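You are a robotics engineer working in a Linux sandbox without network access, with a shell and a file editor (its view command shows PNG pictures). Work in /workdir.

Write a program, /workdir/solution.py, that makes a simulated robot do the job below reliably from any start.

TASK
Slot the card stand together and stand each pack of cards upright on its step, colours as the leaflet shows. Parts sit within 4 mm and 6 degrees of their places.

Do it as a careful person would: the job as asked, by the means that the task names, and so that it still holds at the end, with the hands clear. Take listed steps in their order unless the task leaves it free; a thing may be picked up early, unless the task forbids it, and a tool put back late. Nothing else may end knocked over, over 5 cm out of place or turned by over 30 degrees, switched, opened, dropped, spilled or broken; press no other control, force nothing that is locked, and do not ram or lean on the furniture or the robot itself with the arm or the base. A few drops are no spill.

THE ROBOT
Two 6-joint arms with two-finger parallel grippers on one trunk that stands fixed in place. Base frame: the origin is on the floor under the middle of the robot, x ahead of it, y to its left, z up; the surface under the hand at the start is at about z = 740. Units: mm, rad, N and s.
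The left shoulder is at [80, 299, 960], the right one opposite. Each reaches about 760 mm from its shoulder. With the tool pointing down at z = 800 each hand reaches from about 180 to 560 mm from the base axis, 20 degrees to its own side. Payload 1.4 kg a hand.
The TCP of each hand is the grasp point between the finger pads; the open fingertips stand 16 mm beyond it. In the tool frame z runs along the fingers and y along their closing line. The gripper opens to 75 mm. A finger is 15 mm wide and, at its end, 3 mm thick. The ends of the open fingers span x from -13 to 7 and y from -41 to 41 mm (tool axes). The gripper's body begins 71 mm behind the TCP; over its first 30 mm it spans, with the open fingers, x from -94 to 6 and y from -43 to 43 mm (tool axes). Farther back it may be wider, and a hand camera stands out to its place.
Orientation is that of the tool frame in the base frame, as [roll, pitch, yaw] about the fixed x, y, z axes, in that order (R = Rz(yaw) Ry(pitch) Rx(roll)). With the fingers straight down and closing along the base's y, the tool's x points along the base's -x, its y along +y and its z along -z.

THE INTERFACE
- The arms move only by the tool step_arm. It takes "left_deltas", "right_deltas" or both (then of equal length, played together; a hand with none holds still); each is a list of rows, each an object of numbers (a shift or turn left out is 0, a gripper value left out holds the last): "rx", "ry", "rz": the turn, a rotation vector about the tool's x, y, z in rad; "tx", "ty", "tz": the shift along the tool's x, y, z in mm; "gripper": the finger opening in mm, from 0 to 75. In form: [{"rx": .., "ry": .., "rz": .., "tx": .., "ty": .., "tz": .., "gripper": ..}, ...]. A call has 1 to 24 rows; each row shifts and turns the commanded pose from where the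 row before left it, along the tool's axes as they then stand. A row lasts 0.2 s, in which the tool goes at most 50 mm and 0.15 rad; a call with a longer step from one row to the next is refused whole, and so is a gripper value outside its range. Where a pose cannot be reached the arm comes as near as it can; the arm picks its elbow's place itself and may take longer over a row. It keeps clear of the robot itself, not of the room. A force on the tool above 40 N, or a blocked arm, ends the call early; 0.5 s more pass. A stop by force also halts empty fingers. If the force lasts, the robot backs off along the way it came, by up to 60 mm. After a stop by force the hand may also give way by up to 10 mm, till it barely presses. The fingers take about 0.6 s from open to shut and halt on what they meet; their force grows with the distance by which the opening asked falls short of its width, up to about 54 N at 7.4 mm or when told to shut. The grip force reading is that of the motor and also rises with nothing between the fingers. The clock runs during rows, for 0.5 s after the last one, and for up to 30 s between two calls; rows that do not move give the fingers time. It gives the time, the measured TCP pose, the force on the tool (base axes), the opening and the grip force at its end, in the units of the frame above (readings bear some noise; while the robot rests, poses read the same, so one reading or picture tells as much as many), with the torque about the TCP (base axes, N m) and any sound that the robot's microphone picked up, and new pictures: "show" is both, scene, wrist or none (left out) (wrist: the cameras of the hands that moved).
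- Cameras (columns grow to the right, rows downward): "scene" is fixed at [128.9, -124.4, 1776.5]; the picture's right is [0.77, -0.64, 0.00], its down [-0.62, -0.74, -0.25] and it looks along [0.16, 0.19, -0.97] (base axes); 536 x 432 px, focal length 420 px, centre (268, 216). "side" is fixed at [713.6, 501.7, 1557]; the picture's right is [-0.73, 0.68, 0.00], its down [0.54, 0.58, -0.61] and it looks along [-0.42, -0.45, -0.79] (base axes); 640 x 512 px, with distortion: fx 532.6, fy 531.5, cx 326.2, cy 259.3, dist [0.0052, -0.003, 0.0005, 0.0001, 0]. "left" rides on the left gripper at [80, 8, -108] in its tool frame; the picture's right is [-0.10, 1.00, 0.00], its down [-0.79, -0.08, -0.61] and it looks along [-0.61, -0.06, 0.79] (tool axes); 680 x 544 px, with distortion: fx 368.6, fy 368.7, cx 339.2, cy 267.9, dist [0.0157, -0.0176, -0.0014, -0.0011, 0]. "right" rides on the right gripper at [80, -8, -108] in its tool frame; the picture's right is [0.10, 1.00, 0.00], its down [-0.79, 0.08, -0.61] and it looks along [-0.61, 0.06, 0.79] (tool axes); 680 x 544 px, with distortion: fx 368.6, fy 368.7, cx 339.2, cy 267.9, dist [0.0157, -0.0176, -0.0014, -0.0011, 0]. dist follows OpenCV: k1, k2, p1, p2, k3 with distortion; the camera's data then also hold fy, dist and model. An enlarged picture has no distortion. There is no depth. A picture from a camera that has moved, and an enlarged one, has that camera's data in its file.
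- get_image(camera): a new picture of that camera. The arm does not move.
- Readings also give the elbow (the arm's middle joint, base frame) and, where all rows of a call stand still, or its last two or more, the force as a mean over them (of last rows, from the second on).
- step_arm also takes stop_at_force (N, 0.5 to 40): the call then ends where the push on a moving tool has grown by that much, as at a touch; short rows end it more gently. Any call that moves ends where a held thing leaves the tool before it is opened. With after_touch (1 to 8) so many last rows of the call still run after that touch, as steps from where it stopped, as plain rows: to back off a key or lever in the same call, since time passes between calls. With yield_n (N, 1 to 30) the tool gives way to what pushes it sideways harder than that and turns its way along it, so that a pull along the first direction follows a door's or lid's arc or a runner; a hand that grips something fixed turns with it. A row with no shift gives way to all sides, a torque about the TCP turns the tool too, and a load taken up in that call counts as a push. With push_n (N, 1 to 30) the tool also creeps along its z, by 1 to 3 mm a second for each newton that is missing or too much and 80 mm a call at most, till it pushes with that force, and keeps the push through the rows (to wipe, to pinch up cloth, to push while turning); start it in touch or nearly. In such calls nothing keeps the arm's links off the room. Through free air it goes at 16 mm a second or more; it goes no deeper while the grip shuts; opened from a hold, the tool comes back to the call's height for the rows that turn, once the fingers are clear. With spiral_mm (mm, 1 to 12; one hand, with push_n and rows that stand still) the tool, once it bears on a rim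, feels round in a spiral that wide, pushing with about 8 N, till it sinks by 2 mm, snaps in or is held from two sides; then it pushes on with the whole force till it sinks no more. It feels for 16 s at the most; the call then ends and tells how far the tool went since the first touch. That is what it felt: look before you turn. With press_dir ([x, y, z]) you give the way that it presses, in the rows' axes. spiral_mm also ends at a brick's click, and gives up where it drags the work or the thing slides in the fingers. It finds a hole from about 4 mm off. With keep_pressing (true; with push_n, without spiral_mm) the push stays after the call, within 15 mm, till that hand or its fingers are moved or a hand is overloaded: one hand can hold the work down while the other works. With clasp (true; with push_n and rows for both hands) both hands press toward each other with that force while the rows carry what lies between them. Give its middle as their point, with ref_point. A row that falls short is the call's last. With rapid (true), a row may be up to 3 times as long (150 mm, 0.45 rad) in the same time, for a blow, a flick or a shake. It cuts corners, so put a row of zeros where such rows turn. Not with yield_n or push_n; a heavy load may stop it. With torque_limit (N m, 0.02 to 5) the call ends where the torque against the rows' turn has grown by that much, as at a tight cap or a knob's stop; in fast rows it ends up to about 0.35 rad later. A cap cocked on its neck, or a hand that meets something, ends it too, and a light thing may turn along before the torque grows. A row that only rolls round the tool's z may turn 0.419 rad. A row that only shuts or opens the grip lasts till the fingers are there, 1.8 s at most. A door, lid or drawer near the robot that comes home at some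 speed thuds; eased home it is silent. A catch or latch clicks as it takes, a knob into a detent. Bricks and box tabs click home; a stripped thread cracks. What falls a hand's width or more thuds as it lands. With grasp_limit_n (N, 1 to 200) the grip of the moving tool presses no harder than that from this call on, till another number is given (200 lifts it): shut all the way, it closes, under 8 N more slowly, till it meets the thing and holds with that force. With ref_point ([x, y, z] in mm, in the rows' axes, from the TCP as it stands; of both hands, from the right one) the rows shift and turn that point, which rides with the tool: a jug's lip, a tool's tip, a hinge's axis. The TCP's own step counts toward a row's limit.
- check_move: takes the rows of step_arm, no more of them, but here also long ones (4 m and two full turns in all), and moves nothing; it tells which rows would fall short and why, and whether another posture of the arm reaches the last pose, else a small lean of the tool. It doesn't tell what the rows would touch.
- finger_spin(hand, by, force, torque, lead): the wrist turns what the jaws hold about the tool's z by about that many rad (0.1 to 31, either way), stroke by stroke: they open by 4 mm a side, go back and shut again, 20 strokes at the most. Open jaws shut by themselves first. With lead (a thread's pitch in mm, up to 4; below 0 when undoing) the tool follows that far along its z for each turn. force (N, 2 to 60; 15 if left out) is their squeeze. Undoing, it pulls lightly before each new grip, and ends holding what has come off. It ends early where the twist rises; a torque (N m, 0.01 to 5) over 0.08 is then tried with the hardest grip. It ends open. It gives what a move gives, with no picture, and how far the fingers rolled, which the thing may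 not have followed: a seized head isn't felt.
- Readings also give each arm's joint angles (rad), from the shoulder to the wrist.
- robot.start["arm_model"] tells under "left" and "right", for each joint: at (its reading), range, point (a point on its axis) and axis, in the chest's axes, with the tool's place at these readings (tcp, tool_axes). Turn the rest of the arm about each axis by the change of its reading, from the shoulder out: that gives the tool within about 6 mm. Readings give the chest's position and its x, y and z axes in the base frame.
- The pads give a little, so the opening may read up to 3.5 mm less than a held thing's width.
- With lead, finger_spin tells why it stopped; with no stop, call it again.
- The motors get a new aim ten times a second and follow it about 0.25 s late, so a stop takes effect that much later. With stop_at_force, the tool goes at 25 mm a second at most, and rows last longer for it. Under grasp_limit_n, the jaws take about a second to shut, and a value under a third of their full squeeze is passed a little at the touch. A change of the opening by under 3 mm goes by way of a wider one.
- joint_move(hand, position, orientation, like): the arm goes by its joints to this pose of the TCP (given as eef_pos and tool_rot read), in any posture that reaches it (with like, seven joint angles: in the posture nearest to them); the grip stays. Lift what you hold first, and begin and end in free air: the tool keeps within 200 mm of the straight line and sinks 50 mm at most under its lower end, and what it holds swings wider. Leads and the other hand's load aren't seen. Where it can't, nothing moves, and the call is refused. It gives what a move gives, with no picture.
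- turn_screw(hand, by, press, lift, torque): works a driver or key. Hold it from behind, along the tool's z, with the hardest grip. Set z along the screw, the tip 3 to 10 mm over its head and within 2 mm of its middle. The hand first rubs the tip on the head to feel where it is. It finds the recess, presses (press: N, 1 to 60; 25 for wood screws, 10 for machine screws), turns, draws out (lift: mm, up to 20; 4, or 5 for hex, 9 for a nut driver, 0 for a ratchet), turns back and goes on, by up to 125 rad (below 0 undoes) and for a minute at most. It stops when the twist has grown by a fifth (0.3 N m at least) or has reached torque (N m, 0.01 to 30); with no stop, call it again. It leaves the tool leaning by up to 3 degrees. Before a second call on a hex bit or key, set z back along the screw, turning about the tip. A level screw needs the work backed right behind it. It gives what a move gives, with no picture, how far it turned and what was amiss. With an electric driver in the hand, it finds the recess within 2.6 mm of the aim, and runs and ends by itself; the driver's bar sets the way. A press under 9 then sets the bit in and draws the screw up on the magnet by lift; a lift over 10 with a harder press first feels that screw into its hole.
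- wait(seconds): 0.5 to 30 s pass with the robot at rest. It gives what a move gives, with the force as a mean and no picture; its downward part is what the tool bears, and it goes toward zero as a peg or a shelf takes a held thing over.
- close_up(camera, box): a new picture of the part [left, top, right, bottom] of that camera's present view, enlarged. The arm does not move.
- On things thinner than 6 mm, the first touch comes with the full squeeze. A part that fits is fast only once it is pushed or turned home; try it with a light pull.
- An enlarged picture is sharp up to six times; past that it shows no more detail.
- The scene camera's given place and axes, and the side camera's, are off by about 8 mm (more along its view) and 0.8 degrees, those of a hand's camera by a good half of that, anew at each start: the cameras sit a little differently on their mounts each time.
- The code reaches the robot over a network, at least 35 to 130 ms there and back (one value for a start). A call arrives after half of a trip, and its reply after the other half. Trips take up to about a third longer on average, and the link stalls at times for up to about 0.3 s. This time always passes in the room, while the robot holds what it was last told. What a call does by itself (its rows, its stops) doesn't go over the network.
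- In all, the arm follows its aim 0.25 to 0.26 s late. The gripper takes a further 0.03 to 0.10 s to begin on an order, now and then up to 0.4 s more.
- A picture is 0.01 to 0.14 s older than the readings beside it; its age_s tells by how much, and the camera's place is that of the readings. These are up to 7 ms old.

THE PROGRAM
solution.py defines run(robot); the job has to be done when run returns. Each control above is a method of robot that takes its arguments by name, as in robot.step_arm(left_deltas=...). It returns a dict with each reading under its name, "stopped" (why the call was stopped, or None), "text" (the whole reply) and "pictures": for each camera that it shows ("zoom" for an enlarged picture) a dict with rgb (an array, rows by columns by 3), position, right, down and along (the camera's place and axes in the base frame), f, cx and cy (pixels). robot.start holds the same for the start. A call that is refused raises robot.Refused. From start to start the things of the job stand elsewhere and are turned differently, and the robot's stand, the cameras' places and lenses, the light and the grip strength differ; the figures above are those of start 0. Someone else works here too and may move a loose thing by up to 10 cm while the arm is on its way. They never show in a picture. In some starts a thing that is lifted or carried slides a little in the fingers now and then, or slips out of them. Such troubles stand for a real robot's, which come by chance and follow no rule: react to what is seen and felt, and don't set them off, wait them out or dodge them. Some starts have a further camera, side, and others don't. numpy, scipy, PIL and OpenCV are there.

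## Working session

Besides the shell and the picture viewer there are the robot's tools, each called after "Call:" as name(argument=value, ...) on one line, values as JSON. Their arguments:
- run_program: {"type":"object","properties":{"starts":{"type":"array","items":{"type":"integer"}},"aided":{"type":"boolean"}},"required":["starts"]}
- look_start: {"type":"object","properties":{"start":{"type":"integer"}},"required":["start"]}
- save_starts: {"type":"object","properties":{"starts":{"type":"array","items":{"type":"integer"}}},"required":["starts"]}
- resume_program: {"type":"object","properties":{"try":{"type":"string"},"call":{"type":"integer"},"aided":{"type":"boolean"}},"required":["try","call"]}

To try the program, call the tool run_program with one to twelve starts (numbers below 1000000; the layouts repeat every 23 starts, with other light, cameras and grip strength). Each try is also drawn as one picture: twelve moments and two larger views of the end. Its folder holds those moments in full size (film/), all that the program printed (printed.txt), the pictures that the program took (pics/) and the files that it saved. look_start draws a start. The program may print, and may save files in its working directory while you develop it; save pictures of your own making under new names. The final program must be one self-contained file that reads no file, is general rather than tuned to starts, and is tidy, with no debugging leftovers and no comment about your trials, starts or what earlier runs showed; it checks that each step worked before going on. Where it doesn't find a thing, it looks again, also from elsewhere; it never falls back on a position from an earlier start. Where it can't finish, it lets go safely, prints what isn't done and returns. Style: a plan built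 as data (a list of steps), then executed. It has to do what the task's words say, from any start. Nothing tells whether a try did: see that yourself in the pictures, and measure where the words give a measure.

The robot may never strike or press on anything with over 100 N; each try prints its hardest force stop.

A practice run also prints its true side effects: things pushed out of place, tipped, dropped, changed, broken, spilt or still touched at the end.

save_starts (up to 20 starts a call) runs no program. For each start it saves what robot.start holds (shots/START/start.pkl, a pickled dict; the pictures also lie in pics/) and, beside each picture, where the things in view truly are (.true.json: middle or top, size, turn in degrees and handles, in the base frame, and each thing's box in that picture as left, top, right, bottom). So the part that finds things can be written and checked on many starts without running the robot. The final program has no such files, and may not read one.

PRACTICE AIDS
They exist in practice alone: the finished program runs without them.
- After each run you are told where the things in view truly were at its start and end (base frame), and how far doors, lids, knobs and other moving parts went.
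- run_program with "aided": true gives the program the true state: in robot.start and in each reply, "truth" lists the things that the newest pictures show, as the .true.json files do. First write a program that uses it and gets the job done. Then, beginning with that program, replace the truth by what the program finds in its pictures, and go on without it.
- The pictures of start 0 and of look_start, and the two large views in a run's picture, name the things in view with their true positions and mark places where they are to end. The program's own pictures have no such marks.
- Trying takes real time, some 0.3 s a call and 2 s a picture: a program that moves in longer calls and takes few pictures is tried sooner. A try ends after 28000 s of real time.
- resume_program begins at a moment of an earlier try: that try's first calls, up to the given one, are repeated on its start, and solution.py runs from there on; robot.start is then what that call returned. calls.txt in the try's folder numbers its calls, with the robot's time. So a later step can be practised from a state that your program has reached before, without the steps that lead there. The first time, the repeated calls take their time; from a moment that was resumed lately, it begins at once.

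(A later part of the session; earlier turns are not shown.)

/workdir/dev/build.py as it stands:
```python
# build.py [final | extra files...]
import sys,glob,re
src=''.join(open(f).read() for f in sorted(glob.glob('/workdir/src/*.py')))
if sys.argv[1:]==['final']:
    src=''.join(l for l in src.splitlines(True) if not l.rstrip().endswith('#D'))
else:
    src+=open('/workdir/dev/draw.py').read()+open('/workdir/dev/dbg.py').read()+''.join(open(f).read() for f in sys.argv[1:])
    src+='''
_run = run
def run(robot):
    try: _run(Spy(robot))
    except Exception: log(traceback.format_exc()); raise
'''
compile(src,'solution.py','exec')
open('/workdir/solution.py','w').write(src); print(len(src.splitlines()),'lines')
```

```bash
cd /workdir && cat src/f_bench.py src/g_base.py
```

```text
# ---------------------------------------------------------------- knowing where things are

def grid_places(xs, ys):
    return np.stack(np.meshgrid(xs, ys, 0.0), -1).reshape(-1, 3)


def on_table(group, mm, degrees):
    """The play of a group that may slide and turn on a level surface."""
    return Play(group, shift(*group[0].pose[:3, 3]), (mm, mm, 0.01), (0.001, 0.001, degrees))


class Bench:
    """The robot and what it knows of the things on the table."""

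    def __init__(self, robot):
        self.arms = [Arm(robot, "left"), Arm(robot, "right")]
        self.scene = Camera(robot, "scene")
        self.groups = kit()
        self.stand, self.base = self.groups["stand"], self.groups["stand"][0]
        self.holders = {part: (group, inverse(group[0].pose) @ part.pose)
                        for group in self.groups.values() for part in group[1:]}
        self.found, self.just_found = [], []
        self.stripes, self.overviews, self.jobs = None, [], {}

    def other(self, arm):
        return self.arms[arm is self.arms[0]]

    def arm_beside(self, group):
        return self.arms[int(group[0].pose[1, 3] < self.base.pose[1, 3])]

    def things(self, *but):
        return [body for group in self.found for body in group if body not in but]

    def obstacles(self, arm, *but):
        other = self.other(arm)
        unknown = [UNSEEN] if len(self.found) < len(self.groups) else []
        return FIXTURES + unknown + self.things(*but) + other.bodies() + ([other.held] if other.held else [])

    def park(self, *arms):
        """Draw the given arms, or both, back from the table."""
        for arm in arms or self.arms:
            tool = shift(250, 460 * arm.side, 1070 if arm.held else 1030) @ rot_z(0.5 * arm.side) @ rot_y(-0.35) @ DOWN
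            if np.linalg.norm(arm.posture(tool) - arm.joints) > 0.15:
                arm.travel(tool, self.obstacles(arm))

    def lookouts(self):
        """Cameras to seek with, one after the other, each with the places it overlooks and its doubt in degrees."""
        self.park()
        yield self.scene, grid_places(np.arange(240, 900, 8.0), np.arange(-520, 521, 8.0)), 0.8
        for arm, y in product([arm for arm in self.arms if not arm.held], (80, 300)):
            places = grid_places(np.arange(330, 670, 6.0), arm.side * np.arange(y - 130, y + 130, 6.0))
            self.park(self.other(arm))
            arm.travel(self.viewpoint(arm, places + (0, 0, TABLE), np.pi, 50 * DEG, 560), self.obstacles(arm), 75)
            yield arm, places, arm.calibration.guess(arm.joints)[1][3:].max() / DEG

    def find(self, group):
        """Seek a group all over the table: from above, and failing that with the hands. Gives an enlarged view."""
        home, things = poses(group), self.things(*group)
        yaws = (np.arange(-180, 180, 5) if group is self.stand else np.arange(-48, 49, 4)) * DEG
        for camera, places, tilt in self.lookouts():
            others = things + [body for arm in self.arms if arm is not camera for body in arm.bodies()]
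            whole, results = camera.look(), []
            places = places[whole.shows(places + (0, 0, TABLE + 10), others)]
            places = places[room(places[:, None] + (0, 0, TABLE + 10), things) > 50]
            for move in sweep(whole, group, places, yaws) if len(places) else ():
                put(group, move @ home)
                view = camera.look(studs_of(group))
                if group == [self.base]:
                    self.face_base(view)
                lens = Play([view], shift(*group[0].pose[:3, 3]), (0.01, 0.01, 12), (tilt, tilt, 0.001))
                share, = match([view], group, [on_table(group, 6, 3)], [lens], others, least=250)
                results.append((share, poses(group), view))
                if share > SURE_MATCH:
                    break
            share, frames, view = max(results, key=lambda result: result[0])
            put(group, frames if share > FAIR_MATCH else home)
            if share > FAIR_MATCH:
                self.found = [known for known in self.found if known is not group] + [group]
                self.just_found.append(group)
                return view
        raise Trouble(f"the {group[0].name} is not to be seen")

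    def face_base(self, view):
        """Of the base's four like-looking turns, take the one whose slots lie on the dark ones in the view."""
        floors = [(x, y, 0) for front, back in TABS for x in np.arange(front + 2, back - 1) for y in (-45, 45)]
        home, results = self.base.pose, []
        for quarter in range(4):
            self.base.pose = home @ rot_z(quarter * np.pi / 2)
            search([view], [self.base], on_table(self.stand, 6, 3))
            results.append((view.read(view.tone, view.project(carry(self.base.pose, floors))).mean(), self.base.pose))
        self.base.pose = min(results, key=lambda result: result[0])[1]

    def survey(self):
        """Find everything from above, and read the colours of the packs, front to back, off the leaflet."""
        leaflet, view = self.groups["leaflet"][0], self.find(self.groups["leaflet"])
        self.stripes = np.array([colour([view], carry(leaflet.pose, points), ()) for points in LEAFLET_STRIPES])
        groups = [self.groups["pack tray"], self.groups["slat tray"], self.stand]
        for group in groups:
            self.find(group)
        self.park()
        self.overviews = [self.scene.look(studs_of(group)) for group in groups]
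        lens = Play([self.scene, *self.overviews], shift(*self.base.pose[:3, 3]), (0.01, 0.01, 12), (0.8, 0.8, 0.001))
        match(self.overviews, self.things(leaflet), [on_table(group, 2, 1) for group in groups], [lens], judged=groups)

    def colour_of(self, part):
        """The colour of a pack's plain top, or of a slat's faces."""
        levels = [(0, 90.2)] if part.shape is PACK else [(x, z) for x in (-3.2, 3.2) for z in range(30, 82, 5)]
        points = [(x, y, z) for x, z in levels for y in range(-55, 56, 5)]
        return colour(self.overviews, carry(part.pose, points), self.things())

    def viewpoint(self, arm, points, bearing, height, distance, avoid=None):
        """A tool pose from which the hand's camera sees the points, near a given bearing, height angle and distance."""
        middle = (points.min(0) + points.max(0)) / 2
        strays = RANDOM.normal(size=(1500, 4)) * RANDOM.uniform(0, 1.6, (1500, 1))
        strays = strays[np.argsort(np.linalg.norm(strays, axis=1))]
        view = arm.camera.whole
        view.riders = arm.riders(75)
        obstacles = FIXTURES + self.things() + avoid if avoid else self.obstacles(arm)
        for around, above, away, roll in (bearing, height, distance, 0) + strays * (18 * DEG, 10 * DEG, 45, 25 * DEG):
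            view.pose = (shift(*middle) @ rot_z(around) @ rot_y(-np.pi / 2 - above) @ shift(z=-away)
                         @ rot_z(roll - np.pi / 2) @ rot_x(-15 * DEG))
            tool = view.pose @ inverse(arm.mount)
            if (leeway(backward(arm.side, tool)) > 0.18 and arm.room(tool, obstacles, 75) > 50
                    and len(view.shows(points, ())) > 0.85 * len(points)):
                log('   viewpoint', arm.name, round(around / DEG), round(above / DEG), round(away), round(roll / DEG))  #D
                return tool
        raise Trouble(f"the {arm.name} hand finds no place to look from")

    def look_over(self, arm, group):
        """Look at a group from a distance, which teaches the arm where it truly is."""
        points = group[0].studs()
        home = shoulder(arm.side) - points.mean(0)
        arm.travel(self.viewpoint(arm, points, np.arctan2(home[1], home[0]), 55 * DEG, 380), self.obstacles(arm), 75)
        return self.locate(arm, group)

    def fit_mount(self, arm):
        """Find where the hand's camera sits by the look of its own fingers."""
        views, hands = [], []
        for index, opening in enumerate((18, 44, 75)):
            arm.grip(opening)
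            shape = hand_shape(round(arm.opening, 1))
            views.append(arm.look(carry(arm.tool(), shape.edges[:, :2].reshape(-1, 3)), 35))
            apart = arm.mount @ shift(3000 * index) @ inverse(arm.mount)
            views[-1].pose, views[-1].riders = apart @ arm.mount, []
            hands.append(Body("fingers", Shape(box(-60, -59, 0, 1, -90, -89), edges=shape.edges), apart))
        if match(views, hands, [Play(views, arm.mount, (3, 3, 7), 0.0001)])[0] < FAIR_MATCH:
            raise Trouble(f"the {arm.name} camera does not see its fingers")
        log('   mount', arm.name, (views[0].pose - arm.mount)[:3, 3])  #D
        arm.mount = views[0].pose

    def locate(self, arm, group, part=None, slid=1.0):
        """Tell from the hand's own camera where the tool is with respect to a group, and how a part stands in it.

        A doubtful result means that the group has been moved, unless it has only just been found there.
        """
        view, singled = arm.look(), [[part]] if part else []
        doubt = arm.calibration.guess(arm.joints)[1]
        hand = Play([view], arm.tool(), doubt[:3] + 1.5, doubt[3:] / DEG + 0.3)
        loose = [hand, on_table(group, slid, slid / 2)] + [on_table(single, 1.0, 0.5) for single in singled]
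        tight = [on_table(known, 1.0, 0.4) for known in self.found if known is not group]
        bodies = self.things(*self.groups["leaflet"])
        home = poses(bodies)
        shares = match([view], bodies, loose, tight, self.other(arm).bodies(), [group] + singled)
        surprise = np.linalg.norm(twist(inverse(arm.tool()) @ view.pose @ inverse(arm.mount)) / hand.sigma)
        log('   located', arm.name, 'moved', twist(inverse(arm.tool()) @ view.pose @ inverse(arm.mount)) / SIX, 'prior', hand.sigma / SIX, np.array(shares))  #D
        doubtful = (shares[0] < GOOD_MATCH or surprise > 3.5) and group not in self.just_found
        if doubtful or min(shares) < FAIR_MATCH:
            put(bodies, home)
            raise Lost(group, part if shares[0] > GOOD_MATCH else None)
        arm.saw_itself(view, hand.doubt)
        return view


# ---------------------------------------------------------------- setting out the base

def between(start, end, mm, degrees):
    """Level poses from one to another, in steps of at most so many mm and degrees; poses as (x, y, yaw)."""
    count = int(max(np.hypot(*(end - start)[:2]) / mm, abs(end[2] - start[2]) / (degrees * DEG))) + 1
    return np.linspace(start, end, count + 1)[1:]


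def base_pose(spot):
    return shift(spot[0], spot[1], TABLE + BASE_TOP) @ rot_z(spot[2])


def standing(body):
    """The pose of a body when it stands on the table right below where it is."""
    return shift(*body.pose[:2, 3], TABLE - body.shape.low[2]) @ rot_z(yaw_of(body.pose))


def put_down(arm, frame):
    """Lower the held body to a pose on the table close by, let go and rise."""
    body = arm.held
    arm.settle(frame @ shift(z=8) @ inverse(arm.hold), within=4.0, tries=2)
    arm.press(frame @ shift(z=-2) @ inverse(arm.hold), WEIGHTS[body.shape])
    arm.let_go(42)
    body.pose = standing(body)
    arm.glide(shift(z=55) @ arm.tool())


def base_spots(bench):
    """Places where the base has room to turn, and the one where both hands reach it best."""
    trays = [bench.groups[name][0] for name in ("slat tray", "pack tray")]
    middle = np.mean([tray.pose[:2, 3] for tray in trays], 0)
    rows = [grid_places(x, middle[1] + np.arange(-90, 91, 3.0)) for x in (max(middle[0] - 95, 360), middle[0])]
    hubs = [row[room(row[:, None] + (0, 0, TABLE + 10), trays, 200.0).argmax()] for row in rows]
    rooms = room(spread(np.array(list(map(base_pose, rows[0]))), BASE.studs), bench.things(bench.base))
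    return hubs, rows[0][np.argmin(np.abs(rows[0][:, 1] + 15) - 10 * np.minimum(rooms, 35))]


def plan_base_move(bench, hubs, goal):
    """The arm and grasp that bring the base nearest to its goal in one go, and the base's way."""
    start = np.r_[bench.base.pose[:2, 3], yaw_of(bench.base.pose)]
    holds = [(37, 20, 0), (37, 5, 1), (37, 35, 1), (-46, 12, 6)]
    options = []
    for hub, yaw in product(hubs, (start[2], start[2] - 2 * np.pi * np.sign(start[2]))):
        stops = [np.r_[start[:2], yaw], *([np.r_[hub[:2], yaw], hub] if abs(yaw) > 15 * DEG else []), goal]
        way = np.concatenate([stops[:1]] + [between(a, b, 15, 7) for a, b in zip(stops, stops[1:])])
        frames = np.array(list(map(base_pose, way)))
        left = np.hypot(*(way - goal)[:, :2].T) / 15 + np.abs(way[:, 2]) / (7 * DEG)
        left += 8 * (left > 0.5) + 0.1 * np.arange(len(way))
        for arm, side, flip, (x, tilt, cost) in product(bench.arms, (-1, 1), (0, np.pi), holds):
            grasp = shift(x, 67.7 * side, -9.5) @ rot_z(flip) @ DOWN @ rot_y(-tilt * DEG) @ shift(z=-16)
            slack = np.minimum.accumulate(leeway(backward(arm.side, np.r_[[frames[0] @ shift(z=70)], frames] @ grasp)))[1:]
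            costs = (left + cost + 6 * np.maximum(0.4 - slack, 0))[slack > 0.14]
            if len(costs) > 2:
                options.append((costs, arm, grasp, frames))
    best = (np.inf,)
    for costs, arm, grasp, frames in sorted(options, key=lambda option: option[0].min()):
        if costs.min() < best[0]:
            rooms = arm.room(frames[:len(costs)] @ grasp, FIXTURES[1:] + bench.things(bench.base), 42)
            rooms = np.minimum.accumulate(rooms)
            costs = (costs + np.maximum(40 - rooms, 0) / 6)[rooms > 15]
            if len(costs) > 2 and costs[-1] < best[0]:
                best = (costs[-1], arm, grasp, frames[:len(costs)])
    if len(best) == 1:
        raise Trouble("no hand can take hold of the base")
    log('  base plan', best[0], best[2][:3, 3], 'from', start / (1, 1, DEG), 'goal', goal)  #D
    return best[1:]


def take_base(bench, arm, grasp):
    """Pinch the base's margin, with one fingertip in a long slot."""
    base = bench.base
    bench.park(bench.other(arm))
    arm.travel(base.pose @ shift(z=60) @ grasp, bench.obstacles(arm), 42)
    bench.locate(arm, bench.stand)
    for _ in range(8):
        arm.settle(base.pose @ shift(z=15) @ grasp, within=2.0, tries=3)
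        bench.locate(arm, bench.stand)
        miss = twist(inverse(base.pose @ shift(z=15) @ grasp) @ arm.tool())
        log('  base aim', miss / SIX)  #D
        if abs(miss[1] - 16 * miss[3]) < 0.9 and np.linalg.norm(miss[:3]) < 4 and np.linalg.norm(miss[3:]) < 2 * DEG:
            arm.glide(base.pose @ shift(z=-2) @ grasp, 1.0)
            bench.locate(arm, bench.stand)
            log('  base dip', twist(inverse(base.pose) @ arm.tool() @ inverse(grasp)) / SIX)  #D
            if (arm.tool() @ inverse(grasp))[2, 3] < base.pose[2, 3] + 4:
                arm.grip(0)
                log('  base grip', arm.opening)  #D
                if 31 < arm.opening < 39:
                    return arm.take(base)
                arm.grip(42)
    raise Trouble("the fingers did not get hold of the base")


def set_out_base(bench):
    """Lay the base between the trays with its front to the robot, where both hands can work on it."""
    base = bench.base
    for _ in range(6):
        hubs, goal = base_spots(bench)
        if np.hypot(*(base.pose[:2, 3] - goal[:2])) < 18 and abs(yaw_of(base.pose)) < 7 * DEG:
            return
        arm, grasp, way = plan_base_move(bench, hubs, goal)
        take_base(bench, arm, grasp)
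        arm.settle(shift(z=12) @ arm.tool(), within=4.0, tries=2)
        arm.run([arm.posture(frame @ shift(z=12) @ inverse(arm.hold)) for frame in way[1:]])
        put_down(arm, way[-1])
        bench.locate(arm, bench.stand, slid=4.0)
        log('  base now', base.pose[:3, 3], yaw_of(base.pose) / DEG, 'wanted', way[-1][:3, 3], yaw_of(way[-1]) / DEG)  #D
    raise Trouble("the base does not lie where the hands can work on it")
```

```bash
cd /workdir && cat src/h_parts.py src/i_plan.py
```

```text
# ---------------------------------------------------------------- fetching a part and putting it in

# How each kind of part is handled. Spots are where the TCP may lie on it, yaws turn the fingers across it, and the
# hand comes from and goes "away". The way in lists offsets from its seat, each with the sideways miss allowed at its
# feet. From there it slides down against what guides it, and is pressed toward a last offset. With its feet below
# "mouth" it has entered, below "home" it is in.
Handling = namedtuple("Handling", "spots yaws away opening lift feet way_in slide pressed mouth home")
HANDLING = {
    CHEEK: Handling(spots=[(26, 0, 104), (42, 0, 127)], yaws=(0, np.pi), away=(-45, 0, 55), opening=44, lift=60,
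                    feet=[(-46, 0, -12), (46, 0, -12)], way_in=[((0, 0, 52), 99), ((0, 0, 16), 0.9)],
                    slide=[(0, 0, 1)], pressed=(0, 0, -2), mouth=9, home=3),
    SLAT: Handling(spots=[(0, y, 50) for y in (0, -20, 20, -35, 35)], yaws=(-np.pi / 2, np.pi / 2), away=(0, 0, 76),
                   opening=29, lift=118, feet=[(0, -45, 0), (0, 45, 0)],
                   way_in=[((-8, 0, 88), 99), ((-7, 0, 66), 3.5), ((-4, 0, 35), 1.4)],
                   slide=[(-3, 0, 21), (3, 0, 16), (2, 0, 1)], pressed=(0, 0, -2), mouth=11, home=4.5),
    PACK: Handling(spots=[(0, y, 75) for y in (0, -15, 15, -30, 30)], yaws=(-np.pi / 2, np.pi / 2), away=(0, 0, 56),
                   opening=40, lift=124, feet=[(0, -45, 0), (0, 45, 0)], way_in=[((-6, 0, 94), 99), ((-3, 0, 72), 2.2)],
                   slide=[(-3, 0, 45), (5, 0, 38), (4, 0, 14)], pressed=(1.5, 0, -2), mouth=25, home=7),
}
MOST_LEAN = 8


def thickness(part):
    return min(part.shape.high - part.shape.low)


def loosened(part):
    """The opening that just frees a part between its neighbours in the stand."""
    return thickness(part) + 6.5


def cheek_seat(side):
    return shift(0, CHEEK_APART * side, 0)


def slat_seat(step):
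    return shift(*notch(step)) @ shift(z=-NOTCH_DEPTH)


def pack_seat(step):
    return shift(*notch(step)) @ shift(STEP_RUN / 2, 0, STEP_RISE + NOTCH_DEPTH)


def within_reach(arm, frame, grasp, most=25, pivot=0.0):
    """The tool pose for a grasp, leaned toward the robot about a height on the part as far as the arm is too short."""
    tools = np.array([frame @ shift(z=pivot) @ rot_y(-lean * DEG) @ shift(z=-pivot) @ grasp
                      for lean in np.arange(0, most + 0.1, 0.5)])
    slack = leeway(backward(arm.side, tools @ inverse(arm.correction(arm.posture(tools[0])))))
    return tools[np.argmax(np.minimum(slack, 0.06))]


def way_at_tray(arm, part, grasp):
    """Tool poses clear of a part and just over it, then holding it: in its holder and on the way out."""
    handling = HANDLING[part.shape]
    poses = [within_reach(arm, part.pose @ shift(*np.multiply(handling.away, share)), grasp, pivot=grasp[2, 3] - 16)
             for share in (1.0, 0.7)]
    poses.append(within_reach(arm, part.pose, grasp, MOST_LEAN))
    return poses + [within_reach(arm, part.pose @ shift(z=height), grasp) for height in (14, 32, handling.lift)]


def over_seat(arm, seat, grasp, offset):
    """The tool pose that holds a part at an offset from its seat; the higher it is, the more it may lean."""
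    return within_reach(arm, seat @ shift(*offset), grasp, np.interp(offset[2], (0, 35, 70), (2, 7, 20)))


def choose_grasp(bench, arm, part, seat):
    """The handiest grasp with which the arm can both draw the part from its tray and put it into its seat."""
    handling = HANDLING[part.shape]
    options = list(product(enumerate(handling.spots), handling.yaws, range(-10, 66, 5)))
    grasps = np.array([shift(*spot) @ rot_z(yaw) @ DOWN @ rot_y(-tilt * DEG) for (_, spot), yaw, tilt in options])
    slack = leeway(backward(arm.side, np.array([seat, seat @ shift(z=40)])[:, None] @ grasps)).min(0)
    costs = [0.6 * index + abs(tilt - 15) / 12 for (index, _), _, tilt in options] + 12 * np.maximum(0.35 - slack, 0)
    obstacles, best = FIXTURES + bench.things(part), (20, None)
    for index in np.argsort(costs):
        grasp, cost = grasps[index], costs[index]
        if cost > best[0]:
            break
        way_out = way_at_tray(arm, part, grasp)
        way_in = [over_seat(arm, seat, grasp, offset) for offset in [(0, 0, 0), *dict(handling.way_in), handling.slide[0]]]
        leans = [np.linalg.norm(turn_vector(inverse(part.pose @ grasp) @ tool)) / DEG for tool in way_out]
        reach = min(leeway(arm.posture(tool)) for tool in way_out + way_in)
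        palm = [Body("palm", shape, part.pose @ grasp) for shape in (hand_shape(0, False), LINKS[5])]
        if reach > -0.03 and room(part.studs(), palm) > 8:
            free = min(*arm.room(way_out, obstacles, handling.opening), *arm.room(way_in, obstacles, loosened(part)), 12)
            cost += 25 * max(0.1 - reach, 0) + (12 - free) / 8 + 0.4 * leans[2] + 0.1 * max(leans) + 99 * (free < 0.2)
            best = min(best, (cost, grasp, index, reach, free), key=lambda entry: entry[0])
    if best[1] is None:
        raise Trouble(f"the {arm.name} hand has no grasp for the {part.name}")
    log('  grasp', options[best[2]], 'slack %.2f reach %.2f cost %.1f' % (slack[best[2]], best[3], best[0]), 'free', round(best[4], 1))  #D
    return best[1]


def pinch(arm, part, tool):
    """Come down astride a part and shut the fingers on it."""
    opening = arm.opening
    arm.settle(tool, within=3.5, tries=2)
    arm.grip(0)
    log('  gripped', arm.opening, 'q', arm.joints)  #D
    if not -3.5 < arm.opening - thickness(part) < 2:
        arm.let_go(opening)
        raise Trouble(f"the fingers missed the {part.name}")


def fetch(bench, arm, part, grasp):
    """Draw a part up out of its tray."""
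    tray = bench.holders[part][0]
    arm.travel(way_at_tray(arm, part, grasp)[0], bench.obstacles(arm), HANDLING[part.shape].opening)
    bench.locate(arm, tray, part)
    arm.settle(way_at_tray(arm, part, grasp)[1], within=4.0, tries=2)
    bench.locate(arm, tray, part)
    astride, *way_out = way_at_tray(arm, part, grasp)[2:]
    pinch(arm, part, astride)
    part.pose = astride @ inverse(grasp)
    tray.remove(part)
    arm.take(part)
    for tool, stride in zip(way_out, (2.0, 3.0, 8.0)):
        arm.glide(tool, stride)


def offsets(bench, part, seat):
    """How far each of a part's two feet is from its place in the stand."""
    feet = np.array(HANDLING[part.shape].feet)
    return carry(inverse(bench.base.pose @ seat) @ part.pose, feet) - feet


def watch(bench, arm, part, seat, mm=2.0, degrees=1.0):
    """Tell from the other hand's camera how a part stands to its seat; it may have slid down in the fingers."""
    helper = bench.other(arm)
    bodies = [body for body in bench.stand if body is not part]
    low = part.shape.studs[part.shape.studs[:, 2] < 95]
    marks = BASE.studs if part.shape is CHEEK else carry(seat @ shift(-15, 0, -45), low)
    view = helper.look(np.r_[carry(part.pose, low), carry(bench.base.pose, marks)], 8 + 2 * mm)
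    loose = [on_table(bodies, 1.5, 0.7), Play([part], shift(*part.middle()[:3, 3]), (mm, mm, 2 * mm), degrees)]
    sway = Play([view], bench.base.pose @ seat, 0.6, 0.25)
    if min(match([view], bodies + [part], loose, [sway], arm.bodies(), [bodies, [part]])) < FAIR_MATCH:
        raise Trouble(f"the {part.name} or the stand is not seen where it should be")
    helper.saw_itself(view, sway.doubt)
    if arm.held:
        log('   hold moved', twist(inverse(arm.tool() @ arm.hold) @ part.pose) / SIX, 'base', bench.base.pose[:2, 3], round(yaw_of(bench.base.pose) / DEG, 2))  #D
        arm.take(part)
    log('  watch', twist(inverse(bench.base.pose @ seat) @ part.pose) / SIX, 'F', arm.force)  #D
    return offsets(bench, part, seat)


def is_seated(bench, part, seat):
    return np.abs(offsets(bench, part, seat)).max() < 10


def rests_within(bench, arm, part, seat, sideways):
    """Whether a part that was just watched is home and, if it is a pack, within so many mm sideways of its place.

    Cheeks and slats are guided by their slots. A camera judges distance least well, so a pack is taken to lie where
    its line of sight meets the step.
    """
    heights = offsets(bench, part, seat)[:, 2]
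    if np.abs(heights).max() > HANDLING[part.shape].home or not is_seated(bench, part, seat):
        return False
    if part.shape is not PACK:
        return True
    sight = part.middle()[:3, 3] - bench.other(arm).camera.pose[:3, 3]
    part.pose = shift(*-heights.min() * sight / sight[2]) @ part.pose
    if arm.held:
        arm.take(part)
    log('  rests', twist(inverse(bench.base.pose @ seat) @ part.pose) / SIX)  #D
    return abs(offsets(bench, part, seat)[:, 1].mean()) < sideways


def post_helper(bench, arm, part, seat):
    """Put the other hand where its camera sees the held part go in, from the front."""
    helper, seat = bench.other(arm), bench.base.pose @ seat
    tools = [over_seat(arm, seat, inverse(arm.hold), offset) for offset in ((0, 0, 0), HANDLING[part.shape].way_in[0][0])]
    points = np.concatenate([carry(tool @ arm.hold, part.shape.studs[part.shape.studs[:, 2] < 95]) for tool in tools])
    avoid = [body for tool in tools for body in arm.bodies(tool) + [Body("part", part.shape, tool @ arm.hold)]]
    bearing = yaw_of(seat) + np.pi - helper.side * 40 * DEG
    helper.travel(bench.viewpoint(helper, points, bearing, 32 * DEG, 340, avoid), bench.obstacles(helper), 75)
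    bench.locate(helper, bench.stand)


def insert(bench, arm, part, seat):
    """Steer a held part into its seat by eye, and press it home."""
    handling, feet = HANDLING[part.shape], partial(watch, bench, arm, part, seat)

    def at(*offset):
        return over_seat(arm, bench.base.pose @ seat, inverse(arm.hold), offset)

    def steer(offset, allowed):
        for _ in range(5):
            arm.settle(at(*offset), within=max(1.6 * allowed, 2.2), tries=3)
            miss = feet() - offset
            if np.abs(miss[:, :2]).max() < allowed and np.abs(miss[:, 2]).max() < 2 + allowed:
                return

    def enters():
        steer(*handling.way_in[-1])
        for offset in handling.slide:
            arm.glide(at(*offset), 1.5)
        return feet()[:, 2].max() < handling.mouth

    def comes_home():
        for newtons, share in ((2.5, 0.5), (5.0, 0.7), (8.0, 1.0)):
            arm.press(at(*handling.pressed), newtons)
            if feet()[:, 2].max() < share * handling.home:
                return True
        return False

    if not is_seated(bench, part, seat):
        arm.travel(at(*handling.way_in[0][0]), bench.obstacles(arm))
        feet(5.0, 2.0)
        for offset, allowed in handling.way_in[1:-1]:
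            steer(offset, allowed)
        if not any(enters() and comes_home() for _ in range(6)):
            raise Trouble(f"the {part.name} does not go in")
    for sideways in (1.2, 1.4, 1.7, 2.0):
        if rests_within(bench, arm, part, seat, sideways):
            return
        arm.settle(at(0, 0, 5), tries=1)
        comes_home()


def release(arm, group):
    """Let go of the held part, which from now on belongs to a group, and draw the hand away."""
    part = arm.held
    group.append(part)
    arm.let_go(loosened(part))
    arm.glide(way_at_tray(arm, part, inverse(arm.hold))[0], 3.0)


def take_again(bench, arm, part):
    """Take hold once more of a part that is in the stand but not in its place."""
    arm.travel(way_at_tray(arm, part, inverse(arm.hold))[0], bench.obstacles(arm), loosened(part))
    pinch(arm, part, part.pose @ inverse(arm.hold))
    bench.stand.remove(part)
    arm.take(part)


def find_fallen(bench, arm, part, seat):
    """Look for a part that has slipped out: it can be taken up again from its holder or from its seat."""
    tray, holder = bench.holders[part]
    bench.park(bench.other(arm))
    for group, place in ((tray, holder), (bench.stand, seat)):
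        view = bench.look_over(arm, group)
        part.pose = group[0].pose @ place
        if match([view], [part], [on_table([part], 3, 1)], others=bench.things())[0] > GOOD_MATCH:
            return group.append(part)
    raise Trouble(f"the {part.name} has fallen where it cannot be taken up")


def install(bench, shape, number):
    """Fetch a part, put it into its seat, let go and see that it stays there."""
    arm, part, seat = bench.jobs[shape][number]
    if part is not arm.held and part not in bench.things():
        find_fallen(bench, arm, part, seat)
    if part is not arm.held and part not in bench.stand:
        fetch(bench, arm, part, choose_grasp(bench, arm, part, bench.base.pose @ seat))
    post_helper(bench, arm, part, seat)
    for again, sideways in enumerate((2.5, 2.8, 3.5)):
        if again:
            take_again(bench, arm, part)
        if arm.held:
            insert(bench, arm, part, seat)
            release(arm, bench.stand)
        watch(bench, arm, part, seat)
        if rests_within(bench, arm, part, seat, sideways):
            x, y, _ = offsets(bench, part, seat).mean(0) * (shape is PACK)
            part.pose = bench.base.pose @ seat @ shift(np.clip(x, -1.5, 1.5), y)
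            return
    raise Trouble(f"the {part.name} does not stay in its place")


# ---------------------------------------------------------------- the plan

Step = namedtuple("Step", "words action arguments")


def get_bearings(bench):
    """Find the things, and teach each arm where its camera and its tool truly are."""
    bench.survey()
    for name in ("slat tray", "pack tray"):
        arm = bench.arm_beside(bench.groups[name])
        bench.fit_mount(arm)
        bench.overviews.append(bench.look_over(arm, bench.groups[name]))
        bench.look_over(arm, bench.stand)
        bench.park(arm)


def sort_parts(bench):
    """Give every part its arm and its seat: the teal slat goes in front, the packs as the leaflet's colours run."""
    trays = [bench.groups["pack tray"], bench.groups["slat tray"]]
    packs, slats = (tray[2:] for tray in trays)
    teal = min(slats, key=lambda slat: bench.colour_of(slat)[0])
    slats.sort(key=lambda slat: slat is not teal)
    tints = np.array([bench.colour_of(pack) for pack in packs])
    likeness = unit(bench.stripes - bench.stripes.mean(0)) @ unit(tints - tints.mean(0)).T
    steps, chosen = linear_sum_assignment(-likeness)
    log('  colours', likeness[steps, chosen], np.sort(likeness, 1)[:, -2], np.array([bench.colour_of(s)[0] for s in slats]))  #D
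    arms = [bench.arm_beside(tray) for tray in trays]
    bench.jobs = {CHEEK: [(arm, tray[1], cheek_seat(arm.side)) for arm, tray in zip(arms, trays)],
                  SLAT: [(arms[1], slat, slat_seat(step)) for step, slat in enumerate(slats)],
                  PACK: [(arms[0], packs[index], pack_seat(step)) for step, index in zip(steps, chosen)]}


def look_at_packs(bench, arm):
    """Look at the finished stand from the front. Gives each pack's shift and turn from its place."""
    _, packs, seats = zip(*bench.jobs[PACK])
    points, bearing = studs_of(bench.stand), yaw_of(bench.base.pose) + np.pi - arm.side * 40 * DEG
    arm.travel(bench.viewpoint(arm, points, bearing, 32 * DEG, 370), bench.obstacles(arm), 75)
    put(packs, bench.base.pose @ np.array(seats))
    bench.locate(arm, bench.stand)
    view, places = arm.look(points), [pack.middle() for pack in packs]
    leans = [Play([pack], pack.pose @ shift(z=15), (0.7, 1.5, 0.01), (0.001, 5, 0.5)) for pack in packs]
    shares = match([view], bench.stand, [Play([view], bench.base.pose, 2.0, 0.5), *leans], judged=list(zip(packs)))
    log('  inspect', np.array(shares), '\n', np.array([twist(inverse(place) @ pack.middle()) / SIX for place, pack in zip(places, packs)]))  #D
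    if min(shares) < FAIR_MATCH:
        raise Trouble(f"no pack is seen standing on step {np.argmin(shares) + 1}")
    return np.array([twist(inverse(place) @ pack.middle()) for place, pack in zip(places, packs)])


def right_pack(bench, arm, step):
    """Push a pack that has tipped forward upright again, with the shut fingertips."""
    def at(x, z, hand):
        return bench.base.pose @ pack_seat(step) @ shift(x, 0, z) @ hand

    hands = np.array([rot_z(-arm.side * yaw * DEG) @ rot_y(-tilt * DEG) @ DOWN @ shift(z=-16)
                      for yaw, tilt in product((0, 15, 30), (45, 55))])
    hand = hands[np.argmax(np.minimum(leeway(backward(arm.side, at(-45, 110, hands))), 0.3))]
    arm.travel(at(-45, 110, hand), bench.obstacles(arm), 0)
    bench.locate(arm, bench.stand)
    arm.settle(at(-34, 79, hand), within=2.5)
    arm.glide(at(-12, 79, hand), 1.0)
    arm.glide(at(-45, 110, hand))


def inspect(bench):
    """See that every pack stands upright in its place, and right any that has tipped."""
    helper = bench.other(bench.jobs[PACK][0][0])
    bench.park(bench.other(helper))
    for _ in range(6):
        errors = look_at_packs(bench, helper)
        if errors[:, 4].min() > -4.5 * DEG:
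            break
        right_pack(bench, helper, errors[:, 4].argmin())
    wrong = np.any(np.linalg.norm(errors.reshape(-1, 2, 3), axis=2) > (4, 6 * DEG), 1)
    if wrong.any():
        raise Trouble(f"the pack on step {wrong.argmax() + 1} is out of its place")


def make_plan():
    """The leaflet's steps in their order: the base, the cheeks, the slats and the packs, from the front to the back."""
    return [Step("find the things and read the leaflet", get_bearings, ()),
            Step("sort the parts", sort_parts, ()),
            Step("set out the base", set_out_base, ()),
            *[Step(f"slot in cheek {k + 1}", install, (CHEEK, k)) for k in range(2)],
            *[Step(f"slot in slat {k + 1}", install, (SLAT, k)) for k in range(6)],
            *[Step(f"stand its pack on step {k + 1}", install, (PACK, k)) for k in range(5)],
            Step("see that all is in place", inspect, ()),
            Step("draw the hands back", Bench.park, ())]


# ---------------------------------------------------------------- carrying out the plan

def back_off(bench, arm):
    """Raise a hand till it is clear of everything. A part comes along, unless it is in its seat."""
    if arm.held is bench.base:
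        put_down(arm, standing(bench.base))
    for _, part, seat in bench.jobs[arm.held.shape] if arm.held else ():
        if part is arm.held and is_seated(bench, part, seat):
            release(arm, bench.stand)
    if arm.shut and not arm.held:
        arm.let_go(arm.opening + 7)
    for _ in range(4):
        if arm.room(arm.tool(), bench.things()) < 15:
            arm.glide(within_reach(arm, shift(*arm.tool()[:3, 3]) @ shift(z=30), pose(arm.tool())))


def take_stock(bench, trouble):
    """Get clear after a trouble, and find again what has moved."""
    for arm in bench.arms:
        back_off(bench, arm)
    if isinstance(trouble, Lost):
        bench.find(trouble.group)
    elif isinstance(trouble, Slipped) and trouble.body is bench.base:
        bench.base.pose = standing(bench.base)
        bench.find(bench.stand)


def put_back(bench, arm):
    """Stand the held part in its holder again, feeling for the gap."""
    part, (tray, holder) = arm.held, bench.holders[arm.held]
    home, across = tray[0].pose @ holder, np.eye(3)[np.argmin(part.shape.high - part.shape.low)]

    def at(aside, height):
        return within_reach(arm, home @ shift(*aside * across) @ shift(z=height), inverse(arm.hold))

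    arm.travel(at(0, HANDLING[part.shape].lift), bench.obstacles(arm))
    for aside in (0, 2, -2, 4, -4, 6, -6):
        arm.settle(at(aside, 34), within=2.0, tries=2)
        arm.glide(at(aside, 0))
        log('  put back', aside, twist(inverse(home) @ part.pose) / SIX, arm.force)  #D
        if part.pose[2, 3] < home[2, 3] + 9:
            break
    release(arm, tray)


def stand_down(bench):
    """Give up safely: nothing stays in the hands, and they are drawn back."""
    for arm in bench.arms:
        back_off(bench, arm)
        if arm.held:
            put_back(bench, arm)
    bench.park()


def carry_out(robot, bench, step):
    """Do a step, and try it again after a trouble. Gives the last trouble if it cannot be done."""
    trouble, bench.just_found = None, []
    for _ in range(6):
        try:
            if trouble:
                take_stock(bench, trouble)
            step.action(bench, *step.arguments)
            return None
        except (Trouble, robot.Refused) as new:
            log('TROUBLE', new)  #D
            print(f"While trying to {step.words}: {new}")
            trouble = new
    return trouble


def run(robot):
    bench, plan = Bench(robot), make_plan()
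    for index, step in enumerate(plan):
        log('STEP', step.words)  #D
        trouble = carry_out(robot, bench, step)
        if trouble:
            carry_out(robot, bench, Step("let go", stand_down, ()))
            print(f"Stopped because {trouble}. Not done: {'; '.join(rest.words for rest in plan[index:])}.")
            log('NOT DONE', trouble)  #D
            return
    print("The stand is slotted together and every pack stands on its step.")
```

```bash
cd /workdir && cat dev/sub.py && cat dev/all.sh && python3 dev/build.py final && awk 'length>120{print FILENAME": "FNR": "length}' solution.py; python3 -m pyflakes solution.py 2>&1 | head; cat dev/x7.py; cat dev/dbg.py
```

```text
def sub(f,*pairs):
    f='/workdir/'+(f if '/' in f else 'src/'+f); s=open(f).read()
    for a,b in zip(pairs[::2],pairs[1::2]):
        assert s.count(a)==1,(s.count(a),a); s=s.replace(a,b)
    open(f,'w').write(s)
def cut(f,a,b,new):
    f='/workdir/'+(f if '/' in f else 'src/'+f); s=open(f).read(); i=s.index(a); j=s.index(b,i) if b else len(s)
    open(f,'w').write(s[:i]+new+s[j:])
(OMP_NUM_THREADS=1 python3 dev/fake.py 0 1 2 3 4 5 6 7 8 9 10 11 > v/f1.txt & OMP_NUM_THREADS=1 python3 dev/fake.py 12 13 14 15 16 17 18 19 20 21 22 > v/f2.txt; wait; cat v/f1.txt v/f2.txt | cut -c1-220)
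1682 lines
solution.py: 271: 121
solution.py: 750: 122
solution.py: 763: 122
solution.py: 1201: 123
solution.py: 1333: 123
solution.py: 1338: 121
solution.py: 1420: 122
python3.13: No module named pyflakes

_r7 = run
def run(robot):
    global rests_within, insert
    P = np.array(robot.start['left_eef_pos'])
    kind = int(np.argmin(np.linalg.norm(np.array(KEYS) - P, axis=1)))
    shape, n = [(CHEEK, 1), (SLAT, 1), (PACK, 1)][kind]
    orig, oins, done = rests_within, insert, set()
    def rw(bench, arm, part, seat, s):
        r = orig(bench, arm, part, seat, s)
        if not arm.held and part is bench.jobs[shape][n - 1][1] and part not in done:
            done.add(part); log('INJECT take again'); return False
        return r
    def ins(bench, arm, part, seat):
        if part is bench.jobs[shape][n][1]: 
            arm.travel(over_seat(arm, bench.base.pose @ seat, inverse(arm.hold), HANDLING[shape].way_in[0][0]), bench.obstacles(arm))
            watch(bench, arm, part, seat, 5.0, 2.0); raise Trouble('injected')
        oins(bench, arm, part, seat)
    insert = ins
    old = Bench.lookouts
    def lo(self):
        g = old(self)
        if len(self.found) == (1, 2, 3)[kind]: next(g); log('INJECT hand find')
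        yield from g
    _r7(robot)
KEYS=[[266.1, 462.1, 960.8], [307.9, 126.9, 963.5], [263.8, 461.8, 960.9]]


# ---- debugging aids
import pickle, time, os, traceback
np.set_printoptions(precision=2, suppress=True, linewidth=220)
SIX = np.array([1, 1, 1, DEG, DEG, DEG])
DBG = dict(n=0, calls=0, t0=time.time(), sim=0, truth=None)
def log(*a):
    with open('log.txt', 'a') as f: print('[%d %ds %ds]' % (DBG['calls'], DBG['sim'], time.time() - DBG['t0']), *a, file=f)
def shot(views, bodies, others, *a):
    for v in views:
        DBG['n'] += 1
        os.makedirs('ov', exist_ok=True)
        cv2.imwrite('ov/%03d.jpg' % DBG['n'], overlay(v, bodies, others, k=1.5))
    log('   shot', DBG['n'], *a)
class Spy:
    def __init__(s, r): s.r = r; s.start = r.start; s.Refused = r.Refused
    def __getattr__(s, k):
        if k.startswith('__') or k == 'r': raise AttributeError(k)
        def f(**kw):
            r = getattr(s.r, k)(**kw); DBG['calls'] += 1; DBG['sim'] = r.get('time_s', DBG['sim'])
            for t in r.get('truth') or []:
                if 'centre' in t and not any(w in t['name'] for w in ('plain', 'cheek')):
                    now = np.r_[t['centre'], t.get('yaw', 0)]; was = DBG.setdefault(t['name'], now)
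                    if np.abs(now - was).max() > 2.5 and ('tray' in t['name'] or 'base' in t['name']):
                        log('TRUE move', t['name'], was, now); DBG[t['name']] = now
            odd = [l for l in r['text'].split('\n') if not l.startswith(('left_', 'right_', 'chest', 'time_s', 'left joints', 'right joints'))]
            if k == 'step_arm' and odd: log('   TEXT', odd)
            return r
        return f
    def __getstate__(s): return {}
```

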